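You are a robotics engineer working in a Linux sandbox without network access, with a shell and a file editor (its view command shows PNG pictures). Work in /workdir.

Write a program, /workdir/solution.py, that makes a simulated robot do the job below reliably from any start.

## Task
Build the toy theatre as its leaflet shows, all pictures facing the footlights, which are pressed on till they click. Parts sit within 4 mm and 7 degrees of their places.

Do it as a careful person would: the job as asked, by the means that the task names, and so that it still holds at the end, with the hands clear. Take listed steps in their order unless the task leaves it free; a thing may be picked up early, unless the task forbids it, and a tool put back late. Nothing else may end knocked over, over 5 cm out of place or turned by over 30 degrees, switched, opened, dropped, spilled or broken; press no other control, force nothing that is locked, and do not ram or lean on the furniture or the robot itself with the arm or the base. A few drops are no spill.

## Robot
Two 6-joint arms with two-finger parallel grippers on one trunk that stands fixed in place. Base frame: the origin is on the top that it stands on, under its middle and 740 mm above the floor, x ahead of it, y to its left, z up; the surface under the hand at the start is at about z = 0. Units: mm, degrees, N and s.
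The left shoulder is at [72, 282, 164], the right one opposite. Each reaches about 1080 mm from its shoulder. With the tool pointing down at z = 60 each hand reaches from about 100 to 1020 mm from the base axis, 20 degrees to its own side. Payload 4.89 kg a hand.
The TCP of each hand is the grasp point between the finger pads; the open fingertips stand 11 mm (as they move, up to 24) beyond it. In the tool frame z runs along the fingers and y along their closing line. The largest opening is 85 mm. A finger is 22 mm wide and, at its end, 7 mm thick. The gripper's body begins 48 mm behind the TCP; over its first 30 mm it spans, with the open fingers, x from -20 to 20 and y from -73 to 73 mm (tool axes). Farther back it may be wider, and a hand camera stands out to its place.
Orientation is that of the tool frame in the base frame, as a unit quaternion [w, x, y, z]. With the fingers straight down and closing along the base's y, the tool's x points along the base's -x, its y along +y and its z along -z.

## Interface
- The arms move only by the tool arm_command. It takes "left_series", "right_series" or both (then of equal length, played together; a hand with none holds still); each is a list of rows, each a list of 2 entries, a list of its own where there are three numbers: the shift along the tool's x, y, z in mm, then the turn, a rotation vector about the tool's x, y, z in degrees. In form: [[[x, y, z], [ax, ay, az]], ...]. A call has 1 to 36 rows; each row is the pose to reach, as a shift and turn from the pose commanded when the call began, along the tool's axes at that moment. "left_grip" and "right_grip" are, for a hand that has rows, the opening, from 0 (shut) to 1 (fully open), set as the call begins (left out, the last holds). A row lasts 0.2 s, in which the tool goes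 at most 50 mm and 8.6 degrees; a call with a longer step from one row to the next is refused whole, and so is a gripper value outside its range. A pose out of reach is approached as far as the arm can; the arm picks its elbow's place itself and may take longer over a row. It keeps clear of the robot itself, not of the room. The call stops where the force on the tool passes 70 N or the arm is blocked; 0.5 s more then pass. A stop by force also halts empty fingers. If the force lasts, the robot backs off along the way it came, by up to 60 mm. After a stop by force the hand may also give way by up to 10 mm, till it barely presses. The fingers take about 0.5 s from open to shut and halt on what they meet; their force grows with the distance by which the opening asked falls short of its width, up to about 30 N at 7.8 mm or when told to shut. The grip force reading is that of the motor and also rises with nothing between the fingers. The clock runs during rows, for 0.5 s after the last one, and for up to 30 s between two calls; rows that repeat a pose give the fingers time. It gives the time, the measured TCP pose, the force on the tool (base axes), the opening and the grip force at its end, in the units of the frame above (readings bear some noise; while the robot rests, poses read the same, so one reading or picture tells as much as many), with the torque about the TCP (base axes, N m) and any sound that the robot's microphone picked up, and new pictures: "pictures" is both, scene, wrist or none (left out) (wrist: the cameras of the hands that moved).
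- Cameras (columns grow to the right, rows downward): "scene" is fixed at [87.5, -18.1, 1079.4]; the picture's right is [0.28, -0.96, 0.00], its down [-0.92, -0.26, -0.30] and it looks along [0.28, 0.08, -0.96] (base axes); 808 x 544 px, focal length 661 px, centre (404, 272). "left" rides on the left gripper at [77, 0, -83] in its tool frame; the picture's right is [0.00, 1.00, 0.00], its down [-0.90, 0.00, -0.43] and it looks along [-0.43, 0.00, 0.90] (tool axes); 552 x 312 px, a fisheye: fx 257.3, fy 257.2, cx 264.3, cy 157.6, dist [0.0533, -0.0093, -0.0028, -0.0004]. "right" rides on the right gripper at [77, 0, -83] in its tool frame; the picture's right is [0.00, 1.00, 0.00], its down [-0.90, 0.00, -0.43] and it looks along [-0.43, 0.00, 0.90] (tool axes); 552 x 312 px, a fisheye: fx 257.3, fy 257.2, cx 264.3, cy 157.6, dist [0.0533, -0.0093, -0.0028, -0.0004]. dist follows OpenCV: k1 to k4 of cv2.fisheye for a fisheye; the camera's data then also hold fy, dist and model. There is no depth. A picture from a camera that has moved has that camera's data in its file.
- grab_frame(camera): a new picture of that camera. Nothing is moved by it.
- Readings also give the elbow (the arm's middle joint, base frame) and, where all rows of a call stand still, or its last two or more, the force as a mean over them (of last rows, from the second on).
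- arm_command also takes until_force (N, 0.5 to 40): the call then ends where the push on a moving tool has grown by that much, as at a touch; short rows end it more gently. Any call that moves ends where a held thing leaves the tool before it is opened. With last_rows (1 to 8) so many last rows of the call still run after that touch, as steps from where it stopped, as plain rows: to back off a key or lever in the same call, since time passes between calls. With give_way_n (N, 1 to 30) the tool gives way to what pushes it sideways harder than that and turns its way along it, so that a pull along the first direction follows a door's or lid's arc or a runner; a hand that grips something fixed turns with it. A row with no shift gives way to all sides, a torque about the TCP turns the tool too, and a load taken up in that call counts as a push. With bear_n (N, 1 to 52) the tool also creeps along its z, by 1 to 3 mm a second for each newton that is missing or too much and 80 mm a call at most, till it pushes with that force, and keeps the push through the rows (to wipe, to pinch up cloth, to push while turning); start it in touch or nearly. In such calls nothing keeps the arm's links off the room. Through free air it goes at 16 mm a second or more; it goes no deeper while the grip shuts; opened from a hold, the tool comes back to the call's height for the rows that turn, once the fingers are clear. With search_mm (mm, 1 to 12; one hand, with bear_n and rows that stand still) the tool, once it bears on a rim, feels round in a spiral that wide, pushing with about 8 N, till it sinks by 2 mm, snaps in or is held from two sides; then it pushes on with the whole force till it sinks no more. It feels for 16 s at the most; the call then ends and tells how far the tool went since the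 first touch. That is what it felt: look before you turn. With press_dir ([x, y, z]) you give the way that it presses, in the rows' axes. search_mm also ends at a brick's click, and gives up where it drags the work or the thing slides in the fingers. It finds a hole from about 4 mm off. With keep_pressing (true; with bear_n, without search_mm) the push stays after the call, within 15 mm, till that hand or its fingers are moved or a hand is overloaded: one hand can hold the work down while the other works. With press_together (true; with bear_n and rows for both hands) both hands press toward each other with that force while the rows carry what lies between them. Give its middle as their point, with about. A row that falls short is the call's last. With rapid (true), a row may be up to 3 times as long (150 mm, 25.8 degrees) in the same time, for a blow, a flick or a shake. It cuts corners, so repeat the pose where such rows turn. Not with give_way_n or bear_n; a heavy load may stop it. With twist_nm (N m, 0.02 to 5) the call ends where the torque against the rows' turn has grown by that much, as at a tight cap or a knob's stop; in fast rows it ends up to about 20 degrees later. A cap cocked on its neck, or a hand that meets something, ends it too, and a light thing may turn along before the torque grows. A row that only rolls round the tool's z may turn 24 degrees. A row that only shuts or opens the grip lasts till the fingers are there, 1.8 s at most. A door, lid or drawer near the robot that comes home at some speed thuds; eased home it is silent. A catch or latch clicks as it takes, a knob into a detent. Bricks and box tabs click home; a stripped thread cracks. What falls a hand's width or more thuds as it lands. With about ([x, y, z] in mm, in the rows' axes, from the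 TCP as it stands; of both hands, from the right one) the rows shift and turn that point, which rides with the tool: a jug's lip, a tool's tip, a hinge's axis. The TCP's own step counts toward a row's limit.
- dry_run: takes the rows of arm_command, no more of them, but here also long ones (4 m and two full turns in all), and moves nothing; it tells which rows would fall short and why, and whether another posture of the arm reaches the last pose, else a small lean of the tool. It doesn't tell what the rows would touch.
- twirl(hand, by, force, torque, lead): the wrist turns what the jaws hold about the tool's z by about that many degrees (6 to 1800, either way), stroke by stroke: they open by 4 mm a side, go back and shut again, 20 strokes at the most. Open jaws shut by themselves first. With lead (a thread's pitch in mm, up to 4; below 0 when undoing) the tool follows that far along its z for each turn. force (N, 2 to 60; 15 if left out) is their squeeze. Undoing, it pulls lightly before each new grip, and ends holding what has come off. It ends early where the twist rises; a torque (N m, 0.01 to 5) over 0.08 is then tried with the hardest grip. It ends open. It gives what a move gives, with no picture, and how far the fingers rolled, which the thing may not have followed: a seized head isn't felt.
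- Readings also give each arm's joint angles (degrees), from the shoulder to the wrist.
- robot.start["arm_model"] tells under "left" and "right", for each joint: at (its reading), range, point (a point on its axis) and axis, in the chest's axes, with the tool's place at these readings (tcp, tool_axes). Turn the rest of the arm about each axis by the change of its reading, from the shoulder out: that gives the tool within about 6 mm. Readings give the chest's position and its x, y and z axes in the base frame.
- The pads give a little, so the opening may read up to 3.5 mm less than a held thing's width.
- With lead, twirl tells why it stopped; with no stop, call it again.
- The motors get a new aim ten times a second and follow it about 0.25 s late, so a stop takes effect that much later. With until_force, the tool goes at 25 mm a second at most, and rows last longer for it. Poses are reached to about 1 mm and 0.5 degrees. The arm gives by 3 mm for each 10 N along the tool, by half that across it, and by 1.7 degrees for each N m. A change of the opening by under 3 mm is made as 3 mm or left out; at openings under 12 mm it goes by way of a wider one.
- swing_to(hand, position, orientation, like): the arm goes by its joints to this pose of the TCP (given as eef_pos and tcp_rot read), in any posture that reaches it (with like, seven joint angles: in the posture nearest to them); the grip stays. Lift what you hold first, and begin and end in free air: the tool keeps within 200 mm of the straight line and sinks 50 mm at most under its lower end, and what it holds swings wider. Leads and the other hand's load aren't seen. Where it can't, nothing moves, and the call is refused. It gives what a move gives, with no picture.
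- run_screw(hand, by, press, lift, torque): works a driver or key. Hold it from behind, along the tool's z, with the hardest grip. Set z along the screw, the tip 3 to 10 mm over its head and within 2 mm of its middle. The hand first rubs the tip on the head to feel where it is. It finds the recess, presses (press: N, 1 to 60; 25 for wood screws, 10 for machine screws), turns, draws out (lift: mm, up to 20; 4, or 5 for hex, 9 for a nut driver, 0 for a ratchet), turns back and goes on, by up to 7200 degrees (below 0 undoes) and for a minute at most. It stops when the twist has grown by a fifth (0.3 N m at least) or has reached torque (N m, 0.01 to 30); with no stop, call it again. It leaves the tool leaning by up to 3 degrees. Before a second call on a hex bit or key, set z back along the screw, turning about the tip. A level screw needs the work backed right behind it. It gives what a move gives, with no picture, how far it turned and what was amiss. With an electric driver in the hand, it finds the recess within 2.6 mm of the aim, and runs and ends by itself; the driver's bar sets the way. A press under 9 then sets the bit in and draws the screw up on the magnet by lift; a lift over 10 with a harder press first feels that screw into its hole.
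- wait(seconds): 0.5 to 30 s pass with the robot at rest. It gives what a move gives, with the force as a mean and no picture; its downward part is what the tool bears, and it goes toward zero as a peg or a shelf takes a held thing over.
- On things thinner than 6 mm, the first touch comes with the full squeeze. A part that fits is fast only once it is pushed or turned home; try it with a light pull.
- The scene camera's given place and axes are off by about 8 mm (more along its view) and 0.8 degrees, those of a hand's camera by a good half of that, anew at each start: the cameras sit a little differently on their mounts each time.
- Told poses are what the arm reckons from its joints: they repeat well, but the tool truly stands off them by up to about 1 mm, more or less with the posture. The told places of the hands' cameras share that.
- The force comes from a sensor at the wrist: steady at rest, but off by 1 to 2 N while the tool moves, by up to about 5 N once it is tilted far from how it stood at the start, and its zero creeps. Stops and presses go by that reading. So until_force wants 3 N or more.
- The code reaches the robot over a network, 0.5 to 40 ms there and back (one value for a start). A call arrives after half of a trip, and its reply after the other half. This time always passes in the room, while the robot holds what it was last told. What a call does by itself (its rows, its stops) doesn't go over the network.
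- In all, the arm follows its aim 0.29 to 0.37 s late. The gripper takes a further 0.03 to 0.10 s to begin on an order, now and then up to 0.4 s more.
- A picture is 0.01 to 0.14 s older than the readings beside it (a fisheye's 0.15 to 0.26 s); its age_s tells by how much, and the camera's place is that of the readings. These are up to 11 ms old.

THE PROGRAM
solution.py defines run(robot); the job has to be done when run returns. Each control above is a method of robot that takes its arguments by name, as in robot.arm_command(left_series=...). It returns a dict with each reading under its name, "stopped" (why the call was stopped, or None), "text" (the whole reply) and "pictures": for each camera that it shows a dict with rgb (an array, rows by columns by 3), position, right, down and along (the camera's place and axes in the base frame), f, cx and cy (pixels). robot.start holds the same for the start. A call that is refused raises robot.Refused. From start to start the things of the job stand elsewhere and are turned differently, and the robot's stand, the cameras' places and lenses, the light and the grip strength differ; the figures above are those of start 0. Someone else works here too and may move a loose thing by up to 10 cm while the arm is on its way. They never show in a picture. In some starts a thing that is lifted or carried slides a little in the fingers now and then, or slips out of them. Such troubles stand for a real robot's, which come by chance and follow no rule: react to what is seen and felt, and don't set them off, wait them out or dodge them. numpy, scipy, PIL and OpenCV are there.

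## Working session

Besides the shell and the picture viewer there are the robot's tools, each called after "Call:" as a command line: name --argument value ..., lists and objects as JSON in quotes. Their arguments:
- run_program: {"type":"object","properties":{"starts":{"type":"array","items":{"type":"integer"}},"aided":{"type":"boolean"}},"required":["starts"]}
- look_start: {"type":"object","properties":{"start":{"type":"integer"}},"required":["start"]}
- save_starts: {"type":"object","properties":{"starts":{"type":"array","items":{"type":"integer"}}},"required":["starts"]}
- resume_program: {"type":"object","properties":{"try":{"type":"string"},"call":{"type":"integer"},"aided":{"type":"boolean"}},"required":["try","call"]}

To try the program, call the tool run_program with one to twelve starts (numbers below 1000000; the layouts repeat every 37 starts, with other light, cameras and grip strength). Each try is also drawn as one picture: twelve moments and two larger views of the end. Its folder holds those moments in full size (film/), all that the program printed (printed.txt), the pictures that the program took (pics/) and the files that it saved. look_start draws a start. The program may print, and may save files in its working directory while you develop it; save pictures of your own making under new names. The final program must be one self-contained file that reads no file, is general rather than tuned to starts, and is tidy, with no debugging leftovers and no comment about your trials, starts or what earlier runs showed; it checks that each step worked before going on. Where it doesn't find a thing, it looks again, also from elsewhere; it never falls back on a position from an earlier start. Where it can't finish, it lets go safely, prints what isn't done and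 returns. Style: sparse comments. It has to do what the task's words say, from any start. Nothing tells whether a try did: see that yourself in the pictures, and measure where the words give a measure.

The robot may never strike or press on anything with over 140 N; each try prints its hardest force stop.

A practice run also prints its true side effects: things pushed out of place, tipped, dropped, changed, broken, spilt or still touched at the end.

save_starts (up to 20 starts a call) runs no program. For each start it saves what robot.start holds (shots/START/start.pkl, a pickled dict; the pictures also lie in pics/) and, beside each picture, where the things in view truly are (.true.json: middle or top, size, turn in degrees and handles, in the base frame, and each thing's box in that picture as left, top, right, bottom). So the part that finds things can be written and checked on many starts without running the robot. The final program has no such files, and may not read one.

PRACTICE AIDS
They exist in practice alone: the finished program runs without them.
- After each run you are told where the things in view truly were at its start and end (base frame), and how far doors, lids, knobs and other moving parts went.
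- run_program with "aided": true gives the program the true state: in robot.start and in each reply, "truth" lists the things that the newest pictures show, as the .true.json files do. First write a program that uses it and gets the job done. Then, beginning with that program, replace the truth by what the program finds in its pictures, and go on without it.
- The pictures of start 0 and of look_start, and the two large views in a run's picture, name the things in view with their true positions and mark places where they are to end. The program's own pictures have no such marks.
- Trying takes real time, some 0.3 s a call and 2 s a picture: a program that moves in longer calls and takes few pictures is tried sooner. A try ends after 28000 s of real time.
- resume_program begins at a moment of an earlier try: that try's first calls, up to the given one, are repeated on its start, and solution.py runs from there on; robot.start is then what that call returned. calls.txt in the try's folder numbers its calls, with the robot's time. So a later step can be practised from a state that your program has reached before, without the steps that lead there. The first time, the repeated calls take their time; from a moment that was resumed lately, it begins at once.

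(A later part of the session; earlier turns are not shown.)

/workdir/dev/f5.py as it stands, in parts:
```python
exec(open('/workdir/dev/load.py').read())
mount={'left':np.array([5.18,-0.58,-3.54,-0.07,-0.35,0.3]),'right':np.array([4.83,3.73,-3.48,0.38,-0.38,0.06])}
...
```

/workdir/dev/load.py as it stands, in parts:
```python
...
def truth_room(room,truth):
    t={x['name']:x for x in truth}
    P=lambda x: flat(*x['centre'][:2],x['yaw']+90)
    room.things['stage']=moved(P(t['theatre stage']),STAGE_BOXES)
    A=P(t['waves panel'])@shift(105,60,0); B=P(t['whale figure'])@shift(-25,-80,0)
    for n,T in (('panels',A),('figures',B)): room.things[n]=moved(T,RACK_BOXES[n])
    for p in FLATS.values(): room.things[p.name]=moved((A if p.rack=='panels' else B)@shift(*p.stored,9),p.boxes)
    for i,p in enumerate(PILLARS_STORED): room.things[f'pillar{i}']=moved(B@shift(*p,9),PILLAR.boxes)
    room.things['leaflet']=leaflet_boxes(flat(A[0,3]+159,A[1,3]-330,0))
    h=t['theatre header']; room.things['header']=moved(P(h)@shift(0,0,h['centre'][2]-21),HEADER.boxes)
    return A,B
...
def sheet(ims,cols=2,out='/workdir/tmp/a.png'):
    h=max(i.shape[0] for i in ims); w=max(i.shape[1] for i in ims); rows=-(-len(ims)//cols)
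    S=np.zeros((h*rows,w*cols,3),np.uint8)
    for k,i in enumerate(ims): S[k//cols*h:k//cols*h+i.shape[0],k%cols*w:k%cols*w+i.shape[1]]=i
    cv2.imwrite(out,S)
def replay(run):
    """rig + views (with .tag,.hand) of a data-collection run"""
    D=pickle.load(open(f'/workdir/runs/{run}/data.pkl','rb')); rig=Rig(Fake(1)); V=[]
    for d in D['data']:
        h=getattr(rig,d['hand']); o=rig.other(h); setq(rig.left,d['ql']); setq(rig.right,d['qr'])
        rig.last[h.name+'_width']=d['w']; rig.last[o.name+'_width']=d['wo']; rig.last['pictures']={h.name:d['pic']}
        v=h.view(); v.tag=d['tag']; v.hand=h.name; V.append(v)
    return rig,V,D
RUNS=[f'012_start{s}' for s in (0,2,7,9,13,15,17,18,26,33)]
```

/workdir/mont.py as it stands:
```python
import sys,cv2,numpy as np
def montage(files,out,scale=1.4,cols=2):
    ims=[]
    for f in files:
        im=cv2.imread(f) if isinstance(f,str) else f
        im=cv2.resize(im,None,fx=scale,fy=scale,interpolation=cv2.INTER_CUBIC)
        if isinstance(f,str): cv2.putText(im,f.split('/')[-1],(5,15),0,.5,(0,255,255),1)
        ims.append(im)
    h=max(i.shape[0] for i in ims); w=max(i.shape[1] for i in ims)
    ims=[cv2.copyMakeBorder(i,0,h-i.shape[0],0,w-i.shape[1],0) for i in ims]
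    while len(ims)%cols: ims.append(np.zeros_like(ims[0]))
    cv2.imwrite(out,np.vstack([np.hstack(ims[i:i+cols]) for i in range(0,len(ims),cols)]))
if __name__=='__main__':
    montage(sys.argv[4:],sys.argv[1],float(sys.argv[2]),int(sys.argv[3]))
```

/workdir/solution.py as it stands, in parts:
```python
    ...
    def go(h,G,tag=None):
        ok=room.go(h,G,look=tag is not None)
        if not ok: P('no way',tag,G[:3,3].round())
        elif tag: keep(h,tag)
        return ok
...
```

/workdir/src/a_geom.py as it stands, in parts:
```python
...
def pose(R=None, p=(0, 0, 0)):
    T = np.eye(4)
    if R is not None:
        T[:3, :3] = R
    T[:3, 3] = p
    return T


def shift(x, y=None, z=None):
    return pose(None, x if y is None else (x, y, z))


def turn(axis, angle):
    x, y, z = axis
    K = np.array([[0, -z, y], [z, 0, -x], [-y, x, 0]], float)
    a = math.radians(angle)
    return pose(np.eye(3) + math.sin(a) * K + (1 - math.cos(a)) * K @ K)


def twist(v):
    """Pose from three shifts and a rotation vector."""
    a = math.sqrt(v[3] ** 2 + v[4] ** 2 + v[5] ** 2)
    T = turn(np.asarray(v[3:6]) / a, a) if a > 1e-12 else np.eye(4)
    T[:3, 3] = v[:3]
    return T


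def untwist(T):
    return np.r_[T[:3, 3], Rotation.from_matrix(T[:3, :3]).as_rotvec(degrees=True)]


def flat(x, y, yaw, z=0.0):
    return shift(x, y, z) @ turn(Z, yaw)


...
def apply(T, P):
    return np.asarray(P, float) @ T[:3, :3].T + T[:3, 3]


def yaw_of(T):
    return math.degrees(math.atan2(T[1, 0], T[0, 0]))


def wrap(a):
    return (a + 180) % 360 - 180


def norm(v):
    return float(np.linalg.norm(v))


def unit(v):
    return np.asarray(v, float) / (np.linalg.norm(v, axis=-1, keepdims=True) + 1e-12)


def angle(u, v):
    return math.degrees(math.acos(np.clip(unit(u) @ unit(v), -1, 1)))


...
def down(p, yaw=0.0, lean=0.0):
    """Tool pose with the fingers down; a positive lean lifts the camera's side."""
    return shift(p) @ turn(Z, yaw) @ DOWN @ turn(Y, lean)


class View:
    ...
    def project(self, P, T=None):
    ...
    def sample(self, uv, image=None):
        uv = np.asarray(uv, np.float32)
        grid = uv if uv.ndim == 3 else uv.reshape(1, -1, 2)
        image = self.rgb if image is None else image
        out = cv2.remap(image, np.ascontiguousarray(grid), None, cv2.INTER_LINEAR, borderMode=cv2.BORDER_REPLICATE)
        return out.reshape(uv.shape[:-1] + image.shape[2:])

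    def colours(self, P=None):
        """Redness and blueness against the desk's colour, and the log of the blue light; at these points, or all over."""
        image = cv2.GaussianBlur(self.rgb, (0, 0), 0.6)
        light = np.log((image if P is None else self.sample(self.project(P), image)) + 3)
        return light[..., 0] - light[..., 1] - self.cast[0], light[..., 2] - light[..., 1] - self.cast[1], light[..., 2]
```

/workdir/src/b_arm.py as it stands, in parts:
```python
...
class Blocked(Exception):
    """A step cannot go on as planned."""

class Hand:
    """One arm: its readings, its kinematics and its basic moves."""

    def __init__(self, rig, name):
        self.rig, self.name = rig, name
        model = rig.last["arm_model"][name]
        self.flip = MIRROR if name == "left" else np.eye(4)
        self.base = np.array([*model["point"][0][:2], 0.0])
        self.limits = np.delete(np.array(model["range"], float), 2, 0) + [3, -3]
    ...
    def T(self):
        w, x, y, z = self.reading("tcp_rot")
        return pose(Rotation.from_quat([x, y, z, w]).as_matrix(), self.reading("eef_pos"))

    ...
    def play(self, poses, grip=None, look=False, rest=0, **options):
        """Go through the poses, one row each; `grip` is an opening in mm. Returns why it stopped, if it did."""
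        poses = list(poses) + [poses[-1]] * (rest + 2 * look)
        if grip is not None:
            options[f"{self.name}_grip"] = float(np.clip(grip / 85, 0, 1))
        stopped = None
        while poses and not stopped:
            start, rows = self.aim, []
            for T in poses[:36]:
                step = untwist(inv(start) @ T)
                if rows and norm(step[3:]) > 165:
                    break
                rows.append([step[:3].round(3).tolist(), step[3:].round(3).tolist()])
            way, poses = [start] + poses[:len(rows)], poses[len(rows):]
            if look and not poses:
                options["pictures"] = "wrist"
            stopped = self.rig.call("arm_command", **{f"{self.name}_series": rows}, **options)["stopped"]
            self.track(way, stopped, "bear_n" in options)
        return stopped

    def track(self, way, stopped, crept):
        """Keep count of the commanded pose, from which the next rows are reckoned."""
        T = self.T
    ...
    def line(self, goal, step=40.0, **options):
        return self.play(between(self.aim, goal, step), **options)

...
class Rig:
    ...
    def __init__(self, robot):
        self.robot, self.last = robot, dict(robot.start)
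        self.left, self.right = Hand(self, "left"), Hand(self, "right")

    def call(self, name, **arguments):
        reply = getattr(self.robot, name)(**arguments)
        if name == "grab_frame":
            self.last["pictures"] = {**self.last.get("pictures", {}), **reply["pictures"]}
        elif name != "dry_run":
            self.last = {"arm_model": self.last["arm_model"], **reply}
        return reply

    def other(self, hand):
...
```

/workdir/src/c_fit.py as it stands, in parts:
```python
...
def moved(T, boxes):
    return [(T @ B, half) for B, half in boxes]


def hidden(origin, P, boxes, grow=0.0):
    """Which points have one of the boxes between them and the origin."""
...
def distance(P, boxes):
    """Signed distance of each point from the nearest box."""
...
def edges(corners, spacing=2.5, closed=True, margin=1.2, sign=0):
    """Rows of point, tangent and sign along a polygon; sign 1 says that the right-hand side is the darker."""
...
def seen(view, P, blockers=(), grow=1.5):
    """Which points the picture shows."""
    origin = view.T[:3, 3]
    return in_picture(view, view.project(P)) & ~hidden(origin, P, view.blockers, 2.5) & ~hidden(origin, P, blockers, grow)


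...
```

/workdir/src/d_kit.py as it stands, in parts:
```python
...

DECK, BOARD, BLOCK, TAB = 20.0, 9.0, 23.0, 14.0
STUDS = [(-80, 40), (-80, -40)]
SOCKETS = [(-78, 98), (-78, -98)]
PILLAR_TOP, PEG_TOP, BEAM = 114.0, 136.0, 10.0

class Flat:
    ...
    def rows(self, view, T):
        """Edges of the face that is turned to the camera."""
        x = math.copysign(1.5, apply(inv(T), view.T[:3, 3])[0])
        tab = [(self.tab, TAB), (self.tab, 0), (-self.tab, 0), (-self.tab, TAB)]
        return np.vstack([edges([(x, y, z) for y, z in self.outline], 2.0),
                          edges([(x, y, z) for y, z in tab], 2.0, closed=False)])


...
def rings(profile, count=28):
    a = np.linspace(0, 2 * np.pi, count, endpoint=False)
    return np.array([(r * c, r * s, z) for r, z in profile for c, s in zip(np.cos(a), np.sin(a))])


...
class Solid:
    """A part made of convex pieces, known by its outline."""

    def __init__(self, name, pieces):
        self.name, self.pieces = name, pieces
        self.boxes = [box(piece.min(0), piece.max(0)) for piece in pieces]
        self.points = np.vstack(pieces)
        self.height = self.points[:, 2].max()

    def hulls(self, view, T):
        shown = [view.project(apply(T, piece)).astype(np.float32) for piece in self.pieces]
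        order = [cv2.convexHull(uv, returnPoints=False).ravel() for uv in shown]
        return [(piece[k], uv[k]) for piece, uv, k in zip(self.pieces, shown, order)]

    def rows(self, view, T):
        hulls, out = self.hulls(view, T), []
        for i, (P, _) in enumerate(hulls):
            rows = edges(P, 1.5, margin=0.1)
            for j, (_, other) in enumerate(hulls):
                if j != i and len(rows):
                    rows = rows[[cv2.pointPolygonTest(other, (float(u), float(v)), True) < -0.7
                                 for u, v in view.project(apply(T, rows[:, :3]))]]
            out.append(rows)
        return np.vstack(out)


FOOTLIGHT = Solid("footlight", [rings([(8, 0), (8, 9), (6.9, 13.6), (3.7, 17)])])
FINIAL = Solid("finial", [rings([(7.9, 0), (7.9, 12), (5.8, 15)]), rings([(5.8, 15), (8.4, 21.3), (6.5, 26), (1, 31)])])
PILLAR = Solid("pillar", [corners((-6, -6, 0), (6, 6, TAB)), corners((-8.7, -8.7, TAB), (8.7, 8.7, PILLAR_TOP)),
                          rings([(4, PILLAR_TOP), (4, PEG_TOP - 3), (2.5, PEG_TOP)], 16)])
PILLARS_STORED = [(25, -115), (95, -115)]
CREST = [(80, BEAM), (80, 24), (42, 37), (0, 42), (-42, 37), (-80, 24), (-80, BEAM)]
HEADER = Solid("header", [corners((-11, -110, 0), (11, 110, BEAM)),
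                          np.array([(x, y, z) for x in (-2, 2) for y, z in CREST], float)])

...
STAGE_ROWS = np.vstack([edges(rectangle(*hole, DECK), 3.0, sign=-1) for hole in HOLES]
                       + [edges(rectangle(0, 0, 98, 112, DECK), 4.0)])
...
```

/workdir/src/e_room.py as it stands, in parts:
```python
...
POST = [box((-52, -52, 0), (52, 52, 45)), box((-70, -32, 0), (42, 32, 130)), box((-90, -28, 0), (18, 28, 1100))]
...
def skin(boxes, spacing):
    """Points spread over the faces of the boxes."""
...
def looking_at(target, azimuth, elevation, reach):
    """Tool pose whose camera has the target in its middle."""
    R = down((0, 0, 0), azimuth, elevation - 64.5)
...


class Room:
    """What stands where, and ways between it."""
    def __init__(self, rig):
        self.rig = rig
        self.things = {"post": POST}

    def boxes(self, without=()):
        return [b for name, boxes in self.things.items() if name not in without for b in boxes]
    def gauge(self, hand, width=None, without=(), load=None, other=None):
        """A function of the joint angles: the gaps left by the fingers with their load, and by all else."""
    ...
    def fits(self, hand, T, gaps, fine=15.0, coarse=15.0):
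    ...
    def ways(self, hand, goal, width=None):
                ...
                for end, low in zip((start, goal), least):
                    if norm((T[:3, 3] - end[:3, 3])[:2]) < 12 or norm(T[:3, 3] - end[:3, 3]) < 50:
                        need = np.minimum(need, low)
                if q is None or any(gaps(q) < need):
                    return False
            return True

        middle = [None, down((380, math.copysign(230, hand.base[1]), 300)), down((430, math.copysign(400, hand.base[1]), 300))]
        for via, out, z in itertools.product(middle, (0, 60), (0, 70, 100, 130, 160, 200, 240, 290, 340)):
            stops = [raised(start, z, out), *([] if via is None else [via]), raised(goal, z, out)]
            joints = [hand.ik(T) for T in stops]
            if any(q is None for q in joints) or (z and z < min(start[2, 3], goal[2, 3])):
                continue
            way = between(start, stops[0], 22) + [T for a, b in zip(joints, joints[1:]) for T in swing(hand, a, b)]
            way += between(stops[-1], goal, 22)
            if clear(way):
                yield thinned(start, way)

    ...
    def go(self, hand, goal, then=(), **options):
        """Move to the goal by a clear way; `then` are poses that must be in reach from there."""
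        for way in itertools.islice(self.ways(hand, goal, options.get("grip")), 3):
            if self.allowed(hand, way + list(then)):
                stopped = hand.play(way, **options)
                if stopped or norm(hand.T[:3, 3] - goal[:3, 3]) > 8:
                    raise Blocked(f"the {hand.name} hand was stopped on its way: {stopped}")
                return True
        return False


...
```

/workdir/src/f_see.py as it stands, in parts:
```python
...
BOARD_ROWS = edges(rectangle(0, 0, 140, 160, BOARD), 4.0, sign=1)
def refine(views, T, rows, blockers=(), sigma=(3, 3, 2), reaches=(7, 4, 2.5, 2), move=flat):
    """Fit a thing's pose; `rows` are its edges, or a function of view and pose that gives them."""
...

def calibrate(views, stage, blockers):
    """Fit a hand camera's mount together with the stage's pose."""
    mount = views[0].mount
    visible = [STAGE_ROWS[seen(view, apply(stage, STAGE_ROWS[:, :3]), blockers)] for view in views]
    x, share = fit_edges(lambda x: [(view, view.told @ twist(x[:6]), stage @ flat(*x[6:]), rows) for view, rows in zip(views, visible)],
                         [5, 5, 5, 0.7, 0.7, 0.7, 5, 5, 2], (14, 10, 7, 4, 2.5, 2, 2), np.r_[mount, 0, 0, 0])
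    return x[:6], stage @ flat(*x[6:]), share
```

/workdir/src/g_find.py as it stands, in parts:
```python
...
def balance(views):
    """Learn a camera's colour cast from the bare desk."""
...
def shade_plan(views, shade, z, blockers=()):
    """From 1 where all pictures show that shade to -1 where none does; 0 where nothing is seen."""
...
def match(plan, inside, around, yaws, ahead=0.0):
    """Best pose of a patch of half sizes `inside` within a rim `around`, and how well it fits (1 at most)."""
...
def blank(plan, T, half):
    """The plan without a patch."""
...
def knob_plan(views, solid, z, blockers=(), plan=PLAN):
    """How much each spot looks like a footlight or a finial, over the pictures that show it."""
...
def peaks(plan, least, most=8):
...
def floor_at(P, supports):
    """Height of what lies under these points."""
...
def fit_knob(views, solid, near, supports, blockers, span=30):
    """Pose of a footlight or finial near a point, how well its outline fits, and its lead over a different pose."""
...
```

```bash
cd /workdir && python - <<'EOF'
import re
def sub(path, a, b, n=1):
    s=open(path).read(); assert a in s, (path,a); open(path,'w').write(s.replace(a,b,n))
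k='src/d_kit.py'
sub(k,"DECK, BOARD, BLOCK, TAB = 20.0, 9.0, 23.0, 14.0","DECK, BOARD, BLOCK, TAB, SEAT = 20.0, 9.0, 23.0, 14.0, 7.0")
sub(k,"PILLAR_TOP, PEG_TOP, BEAM = 114.0, 136.0, 10.0","STUD, PILLAR_TOP, PEG_TOP, BEAM = 7.0, 118.0, 136.0, 8.0")
sub(k,'''    """A part made of convex pieces, known by its outline."""

    def __init__(self, name, pieces):
        self.name, self.pieces = name, pieces
''','''    """A part made of convex pieces, known by its outline and its marks; the pads bear on it at the heights `waist`."""

    def __init__(self, name, pieces, waist=(), marks=()):
        self.name, self.pieces, self.waist, self.marks = name, pieces, waist, list(marks)
''')
sub(k,"hulls, out = self.hulls(view, T), []","hulls, out = self.hulls(view, T), list(self.marks)")
sub(k,"            out.append(rows)\n        return np.vstack(out)","            out.append(rows.reshape(-1, 7))\n        return np.vstack(out)")
sub(k,"(3.7, 17)])])","(3.7, 17)])], (2.5, 4.5, 6.5, 8.5))")
sub(k,"(1, 31)])])","(1, 31)])], (6, 10, 21, 21))")
sub(k,"rings([(4, PILLAR_TOP), (4, PEG_TOP - 3), (2.5, PEG_TOP)], 16)","rings([(3.8, PILLAR_TOP), (3.8, PEG_TOP - 3), (2.5, PEG_TOP)], 16)")
sub(k,"CREST = [(80, BEAM), (80, 24), (42, 37), (0, 42), (-42, 37), (-80, 24), (-80, BEAM)]","CREST = [(78.5, BEAM), (78.5, 21), (41, 35), (0, 42), (-41, 35), (-78.5, 21), (-78.5, BEAM)]")
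sub(k,"for y, z in CREST], float)])","for y, z in CREST], float)],\n               marks=[edges(rings([(4.5, BEAM)], 16) + y * Y, 1.5, margin=0.1) for _, y in SOCKETS])")
b='src/b_arm.py'
sub(b,'''class Hand:''','''class Lost(Blocked):
    """The held part has left the fingers."""


class Hand:''')
sub(b,'''            self.track(way, stopped, "bear_n" in options)
''','''            self.track(way, stopped, "bear_n" in options)
            if self.load and (self.width < 1.2 or "left the tool" in (stopped or "")):
                self.load = []
                raise Lost(f"the part slipped out of the {self.name} hand")
''')
sub(b,"        self.robot, self.last = robot, dict(robot.start)\n","        self.robot, self.last, self.snaps = robot, dict(robot.start), 0\n")
sub(b,'''**reply}
        return reply''','''**reply}
            self.snaps += any("heard" in line and ("snap" in line or "click" in line) for line in reply["text"].splitlines())
        return reply''')
e='src/e_room.py'
sub(e,'''        self.things = {"post": POST}
''','''        self.things = {"post": POST}
        self.travel = 290.0
''')
sub(e,'''        for via, out, z in itertools.product(middle, (0, 60), (0, 70, 100, 130, 160, 200, 240, 290, 340)):
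''','''        floor = 45 + skin(hand.load, 500)[:, 2].max() if hand.load else self.travel
        lowest = min(start[2, 3], goal[2, 3])
        heights = {max(z, lowest, floor * (norm((goal - start)[:2, 3]) > 30)) for z in (0, 100, 130, 160, 200, 240, 290, 340)}
        for via, out, z in itertools.product(middle, (0, 60), sorted(heights)):
''')
sub(e,"            if any(q is None for q in joints) or (z and z < min(start[2, 3], goal[2, 3])):","            if any(q is None for q in joints):")
sub(e,'''{stopped}")
                return True''','''{stopped}")
                hand.unloaded = hand.force
                return True''')
f='src/f_see.py'
sub(f,'''def calibrate(''','''def settle(views, T, rows, blockers=(), **options):
    """Like refine, from a rough pose."""
    best = (T, 0.0)
    for guess in [(0, 0, 0), (0, 0, 4), (0, 0, -4), (8, 0, 0), (-8, 0, 0), (0, 8, 0), (0, -8, 0), (0, 0, 8), (0, 0, -8)]:
        found = refine(views, T @ flat(*guess), rows, blockers, (8, 8, 4), (10, 7, 4, 2.5))[0]
        best = max(best, refine(views, found, rows, blockers, **options), key=lambda fit: fit[1])
        if best[1] > 0.85:
            break
    return best


def calibrate(''')
EOF
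cat > dev/g1.py <<'EOF'
exec(open('/workdir/dev/load.py').read())
import time
for r in RUNS:
    rig,V,D=replay(r); room=Room(rig); A,B=truth_room(room,D['truth']); t={x['name']:x for x in D['truth']}
    sv=[v for v in V if v.tag=='survey']; t0=time.time()
    for h in('left','right'): balance([v for v in sv if v.hand==h])
    f=lambda T,Q:untwist(inv(Q)@T)[[0,1,5]].round(0)
    P=lambda x: flat(*x['centre'][:2],x['yaw']+90)
    sp=shade_plan(sv,'stage',20); S,s1=match(sp,(98,112),(112,126),range(-30,31,3))
    bp=shade_plan(sv,'board',9); b1,s2=match(bp,(140,160),(156,176),range(-30,31,3)); b2,s3=match(blank(bp,b1,(140,160)),(140,160),(156,176),range(-30,31,3))
    b1,b2=sorted((b1,b2),key=lambda T:-T[1,3])
    S,s1=settle(sv,S,STAGE_ROWS); b1,s2=settle(sv,b1,BOARD_ROWS); b2,s3=settle(sv,b2,BOARD_ROWS)
    pp=shade_plan(sv,'paper',0,room.boxes(['leaflet'])); Lf,s4=match(pp,(24,212),(48,240),range(-10,11,2),ahead=24)
    print(r[9:],f(S,P(t['theatre stage'])),f(b1,A),f(b2,B),(Lf[:2,3]-(24,0)-A[:2,3]).round(),yaw_of(Lf).__round__(),np.round([s1,s2,s3,s4],2),round(time.time()-t0,1))
EOF
python dev/g1.py
```

```text
0 [-1. -1. -0.] [-0. -1. -0.] [-3.  6.  0.] [-153. -202.] -4 [0.69 0.75 0.48 0.4 ] 7.0
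2 [ 6. -2.  1.] [ 3. -2.  0.] [ 7. -1.  0.] [ 219. -292.] 2 [0.49 0.56 0.59 0.45] 6.8
7 [ 2. -1. -0.] [ 2. -2.  0.] [ 1. -0. -0.] [ 223. -282.] 2 [0.97 0.88 0.86 0.48] 4.3
9 [4. 6. 0.] [5. 3. 0.] [ 4.  3. -0.] [ 223. -288.] 2 [0.63 0.55 0.49 0.46] 6.8
13 [ 5. -6.  0.] [ 6. -5.  0.] [ 7. -8.  0.] [ 227. -278.] 2 [0.62 0.64 0.53 0.52] 6.8
15 [-2.  0.  0.] [-4.  1.  0.] [-1.  3. -0.] [-173. -406.] -4 [0.71 0.73 0.71 0.42] 7.0
17 [-3. -1. -0.] [-2. -5. -0.] [-3. -0.  0.] [ 215. -282.] 2 [0.58 0.45 0.59 0.5 ] 6.8
18 [5. 1. 0.] [ 6. -0.  0.] [ 4.  2. -1.] [ 291. -288.] 0 [0.76 0.83 0.75 0.41] 6.7
26 [-0.  1. -1.] [ 1.  3. -0.] [-1. -1. -0.] [ 223. -278.] 2 [0.72 0.76 0.63 0.49] 6.7
33 [-0. -0.  1.] [1. 1. 0.] [-0. -1. -1.] [ 219. -286.] 2 [0.42 0.45 0.41 0.48] 6.7
```

```bash
cd /workdir && cat > dev/g2.py <<'EOF'
exec(open('/workdir/dev/load.py').read())
ims=[]
for r in RUNS[:1]+RUNS[2:3]+RUNS[5:6]:
    rig,V,D=replay(r); room=Room(rig); A,B=truth_room(room,D['truth'])
    sv=[v for v in V if v.tag=='survey']
    for h in('left','right'): balance([v for v in sv if v.hand==h])
    pp=shade_plan(sv,'paper',0)
    v=sv[-1]; P=np.dstack([PLAN,0*PLAN[...,0]]); im=v.sample(v.project(P))[...,::-1].astype(np.uint8)
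    g=np.dstack([np.clip(pp*127+128,0,255).astype(np.uint8)]*3)
    for I in(im,g):
        for y in(-210,210): cv2.circle(I,(int((A[1,3]-330+y+660)/2),int((A[0,3]+159+30)/2)),3,(0,0,255),-1)
    ims+=[im[::-1,::-1],g[::-1,::-1]]
sheet(ims,2)
EOF
rm -f tmp/a.png; python dev/g2.py
```

```text
(no output)
```

View /workdir/tmp/a.png

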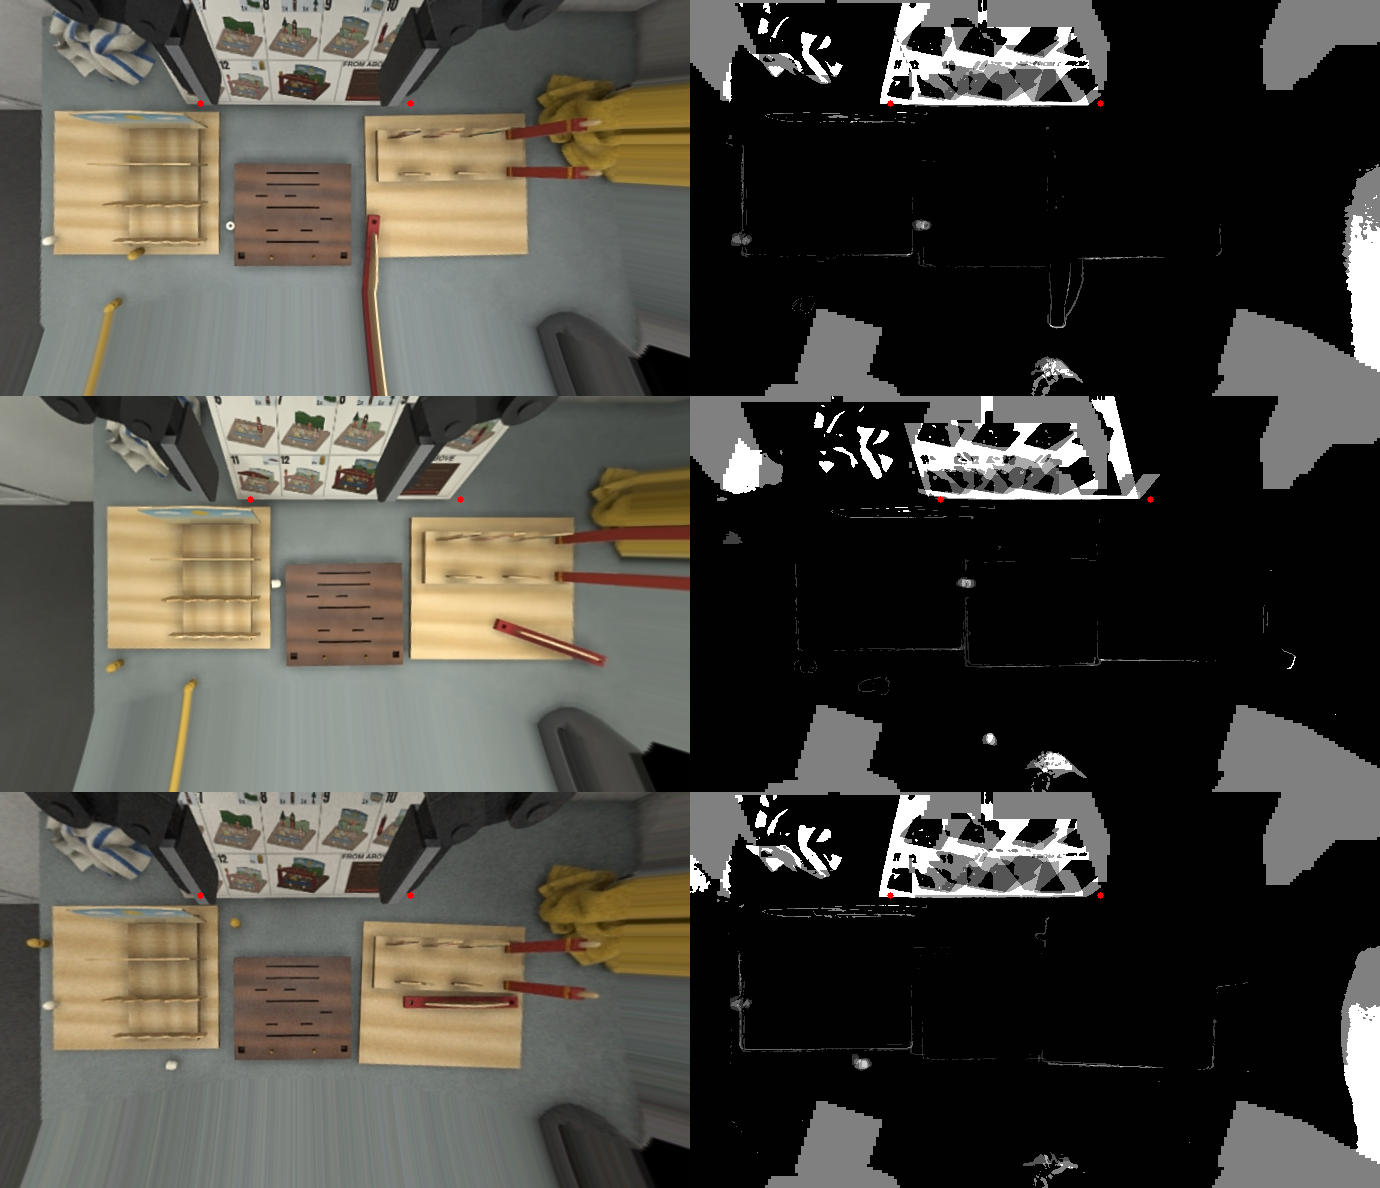

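```bash
cd /workdir && cat > src/h_desk.py <<'EOF'


# ---------------------------------------------------------------- the desk

LEAFLET = [box((0, -210, -3), (297, 210, 0), turn(Y, -55)), box((60, -210, 0), (180, 210, 80))]
BASES = {"stage": ("stage", DECK, (98, 112), STAGE_ROWS, STAGE_BOXES),
         **{name: ("board", BOARD, (140, 160), BOARD_ROWS, boxes) for name, boxes in RACK_BOXES.items()}}
OVERVIEWS = {"right": [((330, -170, 300), 25), ((470, -270, 330), 12)],
             "left": [((470, 430, 330), 15), ((360, 520, 300), 32), ((370, 330, 290), 40), ((330, 130, 300), 32), ((470, 130, 330), 20)]}
PARKS = {"left": [down((420, 380, 300)), down((380, 560, 330)), down((250, 740, 330), 60), down((-20, 800, 330), 90)],
         "right": [down((400, -280, 300))]}


class Desk(Room):
    """The room as the hand cameras find it."""

    def __init__(self, rig):
        super().__init__(rig)
        self.poses, self.shapes, self.under = {}, {}, {}
        self.leads = {FOOTLIGHT: [], FINIAL: [], HEADER: []}
        self.count = itertools.count()

    def put(self, name, T, boxes=None, on=None):
        """Note where a thing is; what stands on it goes along."""
        for rider in [other for other, base in self.under.items() if base == name]:
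            self.put(rider, T @ inv(self.poses[name]) @ self.poses[rider], on=name)
        self.shapes[name] = boxes or self.shapes[name]
        self.poses[name], self.things[name], self.under[name] = T, moved(T, self.shapes[name]), on

    def remove(self, name):
        for table in (self.things, self.poses, self.under):
            table.pop(name, None)

    def supports(self):
        return self.things["stage"][:1] + self.things["panels"] + self.things["figures"]

    def solids(self, without=()):
        """The boxes that block a view."""
        return self.boxes([*without, "walls", *(name for name in self.things if name.startswith("loose"))])

    def park(self, hand, goal=None):
        goal = PARKS[hand.name][0] if goal is None else goal
        if norm(hand.T[:3, 3] - goal[:3, 3]) > 10 and not self.go(hand, goal):
            raise Blocked(f"the {hand.name} hand finds no way aside")

    def look(self, hand, goal, **options):
        """The hand's view from there, or None if it has no way there."""
        return hand.view() if self.go(hand, goal, look=True, **options) else None

    def survey(self):
        """Find the stage, the racks and the leaflet, calibrate both cameras on the stage and note the loose parts."""
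        hands = (self.rig.right, self.rig.left)
        for hand in hands:
            p = hand.T[:3, 3]
            hand.line(down((min(p[0], 480), p[1], 330)))
        views = []
        for yaw in (0, 20):
            for hand in hands:
                own = [self.look(hand, down(p, yaw, lean)) for p, lean in OVERVIEWS[hand.name]]
                own = [view for view in own if view]
                balance(own)
                views += own
                self.park(hand)
            if self.lay_out(views):
                break
        else:
            raise Blocked("the stage and the racks are not found")
        self.travel = 150.0
        for hand in hands:
            self.calibrate(hand, [view for view in views if view.mount is hand.mount])
        for name in RACK_BOXES:
            self.put(name, settle(views, self.poses[name], BOARD_ROWS, self.solids([name]))[0])
        self.notice(views)

    def lay_out(self, views):
        yaws = range(-30, 31, 3)
        stage, score = match(shade_plan(views, "stage", DECK), (98, 112), (112, 126), yaws)
        boards = shade_plan(views, "board", BOARD)
        first, _ = match(boards, (140, 160), (156, 176), yaws)
        second, other = match(blank(boards, first, (140, 160)), (140, 160), (156, 176), yaws)
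        paper = cv2.morphologyEx(shade_plan(views, "paper", 0), cv2.MORPH_CLOSE, np.ones((51, 51), np.uint8))
        leaflet, third = match(paper, (30, 214), (44, 240), range(-12, 13, 2), ahead=14)
        if min(score, other, third) < 0.4:
            return False
        for name, T in zip(BASES, [stage] + sorted((first, second), key=lambda T: -T[1, 3])):
            self.put(name, settle(views, T, BASES[name][3])[0], BASES[name][4])
        for part in FLATS.values():
            self.put(part.name, self.poses[part.rack] @ shift(*part.stored, BOARD), part.boxes, part.rack)
        for i, stored in enumerate(PILLARS_STORED):
            self.put(f"pillar {i + 1}", self.poses["figures"] @ shift(*stored, BOARD), PILLAR.boxes, "figures")
        self.put("leaflet", leaflet @ shift(-30, 0, 0), LEAFLET)
        back, right = self.poses["leaflet"][0, 3] + 172, self.poses["figures"][1, 3] - 325
        self.things["walls"] = [box((back, -1200, 0), (back + 300, 1200, 1200)), box((-900, right - 300, 0), (back, right, 1200))]
        return True

    def calibrate(self, hand, views):
        side = math.copysign(1, hand.base[1])
        for turns in (((60, 60, 180), (0, 70, 220), (-90, 64, 170), (-160, 70, 190)), ((30, 55, 230), (-45, 70, 240), (-120, 60, 220))):
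            middle = apply(self.poses["stage"], (0, 0, DECK))
            fresh = [self.look(hand, looking_at(middle, side * azimuth, *rest)) for azimuth, *rest in turns]
            views = views + [view for view in fresh if view]
            mount, stage, share = calibrate(views, self.poses["stage"], self.solids(["stage"]))
            if share > 0.8:
                hand.mount[:] = mount
                self.put("stage", stage)
                return self.park(hand)
            self.relocate(hand, "stage")
            views = []
        raise Blocked(f"the {hand.name} camera does not make out the stage")

    def check(self, hand, name):
        """Fit the stage or a rack to the hand's view; False if it had to be searched for."""
        T, share = refine([hand.view()], self.poses[name], BASES[name][3], self.solids([name]), reaches=(5, 3, 2, 2))
        if share < 0.6:
            self.relocate(hand, name)
            return False
        self.put(name, T)
        return True

    def relocate(self, hand, name):
        """Find the stage or a rack anew near its last place."""
        shade, z, half, rows, _ = BASES[name]
        old, views = self.poses[name], []
        hand.line(shift(0, 0, max(0, 270 - hand.aim[2, 3])) @ hand.aim)
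        for azimuth in (0, 40, -40, 90, -90):
            view = self.look(hand, looking_at(old[:3, 3], azimuth, 78, 400))
            if view:
                views.append(view)
                plan = shade_plan(views, shade, z)
                for other in set(RACK_BOXES) - {name}:
                    plan = blank(plan, self.poses[other], (140, 160))
                T, _ = match(plan, half, np.add(half, 15), yaw_of(old) + np.arange(-45, 46, 3))
                T, share = settle(views, T, rows)
                if share > 0.6:
                    return self.put(name, T)
        raise Blocked(f"the {name} cannot be found again")

    def notice(self, views, solids=(FOOTLIGHT, FINIAL, HEADER)):
        """Note where these views suggest loose parts."""
        floor = floor_at(PLAN, self.supports())
        known = self.solids(BASES) + self.things["walls"] + self.things["stage"][1:]
        free = distance(np.dstack([PLAN, floor + 6]).reshape(-1, 3), known).reshape(floor.shape)
        for solid in solids:
            if solid is HEADER:
                if "header" in self.things:
                    continue
                plan = shade_plan(views, "red", 15, self.solids(BASES))
                T, score = match(np.where(free > 14, plan, np.float32(-1)), (12, 110), (28, 126), range(0, 180, 4))
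                found = [(score + 0.1, T)] if score > 0.1 else []
            else:
                plan = knob_plan(views, solid, floor + solid.height / 2 + 1, self.solids()) * (free > 8)
                plan *= distance(np.dstack([PLAN, floor + 6]).reshape(-1, 3), self.things["leaflet"]).reshape(floor.shape) > 14
                found = [(plan[k], shift(*PLAN[k], floor[k])) for k in peaks(plan, 0.12)]
            for score, T in found:
                self.lead(solid, score, T)

    def lead(self, solid, score, T):
        """Keep a place where a part may be, unless a close look there has shown none. Returns its name."""
        same = [lead for lead in self.leads[solid] if norm((lead[1] - T)[:2, 3]) < 14]
        if same and (same[0][0] < 0 or same[0][0] > score) and score < 1:
            return same[0][2]
        for lead in same:
            self.forget(solid, lead[2])
        name = f"loose {solid.name} {next(self.count)}"
        self.leads[solid].append((score, T, name))
        if score > 0.33:
            self.put(name, T, solid.boxes)
        return name

    def forget(self, solid, name):
        self.leads[solid] = [lead for lead in self.leads[solid] if lead[2] != name]
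        self.remove(name)

    def find(self, solid, near):
        """Pose and name of a loose part, from close views; the desk is searched outward from `near` if need be."""
        sweep = self.sweep(near)
        least = 0.33
        while True:
            score, T, name = max(self.leads[solid], key=lambda lead: lead[0], default=(0, None, None))
            if score < least:
                view = next(sweep, None)
                if view:
                    self.notice([view], [solid])
                    least = max(0.2, least - 0.015)
                elif least > 0.12:
                    least = 0.12
                else:
                    raise Blocked(f"no loose {solid.name} is found")
                continue
            found, views = self.inspect_header(T) if solid is HEADER else self.inspect_knob(solid, T)
            self.forget(solid, name)
            if found is not None:
                return found, self.lead(solid, 1.0, found)
            self.leads[solid].append((-1.0, T, name))
            if views:
                self.notice(views, [solid])

    def hand_for(self, p):
        """The hand on that side, with the other one parked."""
        hand = self.rig.left if p[1] > self.poses["stage"][1, 3] - 110 else self.rig.right
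        self.park(self.rig.other(hand))
        return hand

    def sweep(self, near):
        """Views of the whole desk, first from above and then aslant, the nearest to a point first."""
        back, middle = self.poses["leaflet"][0, 3], self.poses["stage"][1, 3]
        spots = [np.array([x, middle + y, 0]) for x in np.linspace(150, back + 70, 3) for y in range(-450, 451, 225)]
        spots = [np.r_[near[:2], 0]] + sorted(spots, key=lambda p: norm(p[:2] - near[:2]) + 300 * (abs(p[1] - near[1]) > 340))
        for elevations, azimuths in (((75, 60), (0, -45, 45, -90, 90, 180)), ((45, 58), (-90, 90, 180, -135, 135, 45, -45))):
            for p in spots:
                hand = self.hand_for(p)
                gaps = self.gauge(hand)
                goals = [looking_at(p, azimuth, elevation, 310) for elevation in elevations for azimuth in azimuths]
                views = (self.look(hand, goal) for goal in goals if self.fits(hand, goal, gaps))
                yield from itertools.islice(filter(None, views), 1)

    def close_views(self, p, azimuths, ranges):
        """Views of a point, each from a new side."""
        hand, taken = self.hand_for(p), []
        gaps, solids = self.gauge(hand), self.solids()
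        for elevation, reach in ranges:
            for azimuth in azimuths:
                goal = looking_at(p, azimuth, elevation, reach)
                if (all(abs(wrap(azimuth - other)) > 44 for other in taken) and self.fits(hand, goal, gaps)
                        and not hidden((goal @ CAMERA)[:3, 3], p + 3 * Z[None], solids)[0]):
                    view = self.look(hand, goal)
                    if view:
                        taken.append(azimuth)
                        yield view

    def inspect_knob(self, solid, guess):
        p = guess[:3, 3].copy()
        p[2] = floor_at(p, self.supports()) + solid.height / 2
        views, best = [], None
        for view in self.close_views(p, (0, -90, 90, 180, -45, 45, -135, 135), ((55, 160), (65, 190), (42, 190), (45, 240), (70, 260))):
            views.append(view)
            if len(views) > 1:
                T, fit, lead = fit_knob(views, solid, p, self.supports(), self.solids())
                best = T if fit > 0.55 else None
                if fit < 0.4 or (fit > 0.7 and lead > 0.2) or len(views) == 4:
                    break
        if best is not None:
            tilt = angle(best[:3, 2], Z)
            rest = min((0, 88 if solid is FINIAL else 90, 180), key=lambda a: abs(a - tilt))
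            if abs(rest - tilt) < 12:
                half = shift(0, 0, solid.height / 2)
                best = shift((best @ half)[:3, 3]) @ turn(Z, math.degrees(math.atan2(best[1, 2], best[0, 2]))) @ turn(Y, rest) @ inv(half)
        return best, views

    def inspect_header(self, guess):
        """The header's pose with its painted side at -x."""
        guess = flat(*guess[:2, 3], yaw_of(guess))
        azimuths = yaw_of(guess) + np.array([0, 180, 45, -135, -45, 135, 90, -90])
        views = []
        for view in self.close_views(guess[:3, 3] + 20 * Z, azimuths, ((58, 200), (70, 240), (45, 260))):
            views.append(view)
            if len(views) > 1:
                T, share = self.fit_header(views, guess)
                side = painted_side(views, T, self.solids())
                if share > 0.6 and abs(side) > 0.3:
                    return T @ turn(Z, 0 if side > 0 else 180), views
                if len(views) == 4 or share < 0.3:
                    break
        return None, views

    def fit_header(self, views, guess):
        best = (guess, 0.0)
        for offset in ((0, 0, 0), (0, 10, 0), (0, -10, 0), (0, 0, 5), (0, 0, -5), (7, 0, 0), (-7, 0, 0), (0, 20, 0), (0, -20, 0)):
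            T = guess @ flat(*offset)
            for reaches in ((10, 7, 4), (4, 2.5)):
                T, _ = refine(views, laid(T, self.supports()), HEADER.rows, self.solids(), (6, 6, 3), reaches)
            found = refine(views, laid(T, self.supports()), HEADER.rows, self.solids(), (2, 2, 1, 1, 1, 1), (3, 2, 2), lambda *x: twist(x))
            best = max(best, found, key=lambda fit: fit[1])
            if best[1] > 0.8:
                break
        return best


def laid(T, supports):
    """The header's pose when it rests there on what lies under it."""
    T = flat(*T[:2, 3], yaw_of(T))
    s = np.linspace(-110, 110, 111)
    floor = np.max([floor_at(apply(T, np.column_stack([x + 0 * s, s, 0 * s])), supports) for x in (-3, 3)], 0)
    z, slope = min(((floor - k * s).max() + abs(k), k) for k in np.linspace(-0.25, 0.25, 251))
    return T @ shift(0, 0, z) @ turn(X, math.degrees(math.atan(slope)))


def painted_side(views, T, blockers):
    """Toward 1 if the crest's painted face is at -x of this pose, toward -1 if it is at +x."""
    votes = []
    for view in views:
        eye = unit(apply(inv(T), view.T[:3, 3]))
        P = apply(T, [(math.copysign(2, eye[0]), y, z) for y in range(-60, 61, 6) for z in (13, 17, 21)])
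        P = P[seen(view, P, blockers)]
        if abs(eye[0]) > 0.25 and len(P) > 20:
            votes.append(-math.copysign(1, eye[0]) * np.clip(3 * np.mean(SHADES["red"](*view.colours(P))) - 1, -1, 1))
    return float(np.mean(votes)) if votes else 0.0
EOF
cat > dev/g1.py <<'EOF'
exec(open('/workdir/dev/load.py').read())
import time
for r in RUNS:
    rig,V,D=replay(r); room=Room(rig); A,B=truth_room(room,D['truth']); t={x['name']:x for x in D['truth']}
    sv=[v for v in V if v.tag=='survey']; t0=time.time()
    for h in('left','right'): balance([v for v in sv if v.hand==h])
    d=Desk(rig); ok=d.lay_out(sv)
    rig.left.mount[:],S,sh=calibrate([v for v in V if v.hand=='left' and v.tag in('survey','stage')],d.poses['stage'],d.solids(['stage'])); d.put('stage',S)
    d.notice(sv); Lf=d.poses['leaflet']
    print(r[9:],ok,(Lf[:2,3]-A[:2,3]).round(),round(yaw_of(Lf)),round(sh,2),round(time.time()-t0,1))
    tr=[s['centre'] for s in D['small']]+[t['theatre header']['centre']]
    for s in d.leads: print('    ',s.name,[f"({T[0,3]:.0f},{T[1,3]:.0f}){k:.2f}"+('*' if any(norm(T[:2,3]-c[:2])<12 for c in tr) else '') for k,T,n in d.leads[s]][:5])
EOF
python dev/g1.py
```

```text
0 True [ 149. -335.] 2 0.99 12.1
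     footlight ['(314,252)0.73*', '(284,604)0.61', '(614,544)0.45', '(598,452)0.27', '(566,332)0.27']
     finial ['(160,480)0.80*', '(264,430)0.74*', '(414,-440)0.30', '(482,-376)0.13']
     header ['(231,-11)0.51*']
2 True [ 161. -320.] 0 0.99 11.9
     footlight ['(184,164)0.51', '(578,376)0.45*', '(610,398)0.37', '(614,264)0.33', '(118,480)0.21']
     finial ['(506,62)0.74*', '(238,244)0.63*', '(398,-420)0.14', '(464,-412)0.14']
     header ['(191,-231)0.61*']
7 True [ 157. -326.] 0 1.0 9.4
     footlight ['(386,166)0.76*', '(76,118)0.55*', '(614,446)0.40', '(562,240)0.32', '(596,348)0.24']
     finial ['(226,480)0.82*', '(186,334)0.82*']
     header ['(271,-367)0.63*']
9 True [ 153. -309.] 2 0.99 12.6
     footlight ['(166,312)0.57*', '(178,116)0.47', '(612,398)0.38', '(600,298)0.34', '(626,274)0.30']
     finial ['(258,274)0.75*', '(478,466)0.71*', '(454,-418)0.15', '(378,-416)0.13']
     header ['(527,-359)0.55*']
13 True [ 157. -333.] -2 0.98 12.9
     footlight ['(324,532)0.55', '(134,312)0.50*', '(614,446)0.45', '(80,500)0.25', '(652,482)0.22']
     finial ['(58,148)0.78*', '(428,490)0.67*', '(404,-358)0.17', '(472,-358)0.16']
     header ['(243,-235)0.56*']
15 True [ 153. -314.] 0 0.99 13.0
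     footlight ['(344,598)0.65', '(224,372)0.62*', '(614,544)0.47', '(702,576)0.26', '(624,422)0.24']
     finial ['(502,242)0.76*', '(464,620)0.67*', '(432,-424)0.14', '(380,-252)0.13']
     header ['(583,225)0.47']
17 True [ 153. -338.] 0 0.99 12.8
     footlight ['(192,410)0.65*', '(260,406)0.54', '(610,446)0.39', '(664,474)0.31', '(82,500)0.30']
     finial ['(218,298)0.83*', '(452,-362)0.15', '(396,-356)0.13']
     header ['(207,-227)0.52*']
18 True [ 157. -312.] 0 0.97 13.0
     footlight ['(140,306)0.54*', '(90,248)0.54', '(496,398)0.28', '(522,374)0.24', '(516,494)0.21']
     finial ['(502,512)0.77*', '(158,494)0.67*', '(496,-528)0.28', '(382,-304)0.14', '(368,-60)0.12']
     header ['(231,-291)0.52*']
26 True [ 157. -338.] 0 1.0 12.3
     footlight ['(362,520)0.62', '(132,298)0.46*', '(594,348)0.29', '(684,334)0.28', '(564,240)0.26']
     finial ['(152,174)0.81*', '(580,418)0.72*', '(384,-360)0.21', '(444,-362)0.14', '(444,-118)0.12']
     header ['(243,-339)0.52*']
33 True [ 153. -334.] 0 0.99 12.3
     footlight ['(246,222)0.59*', '(220,172)0.48', '(614,446)0.42', '(558,238)0.31', '(514,-436)0.28']
     finial ['(240,320)0.75*', '(574,464)0.72*', '(422,-346)0.13', '(484,-350)0.12']
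     header ['(583,-95)0.47']
```

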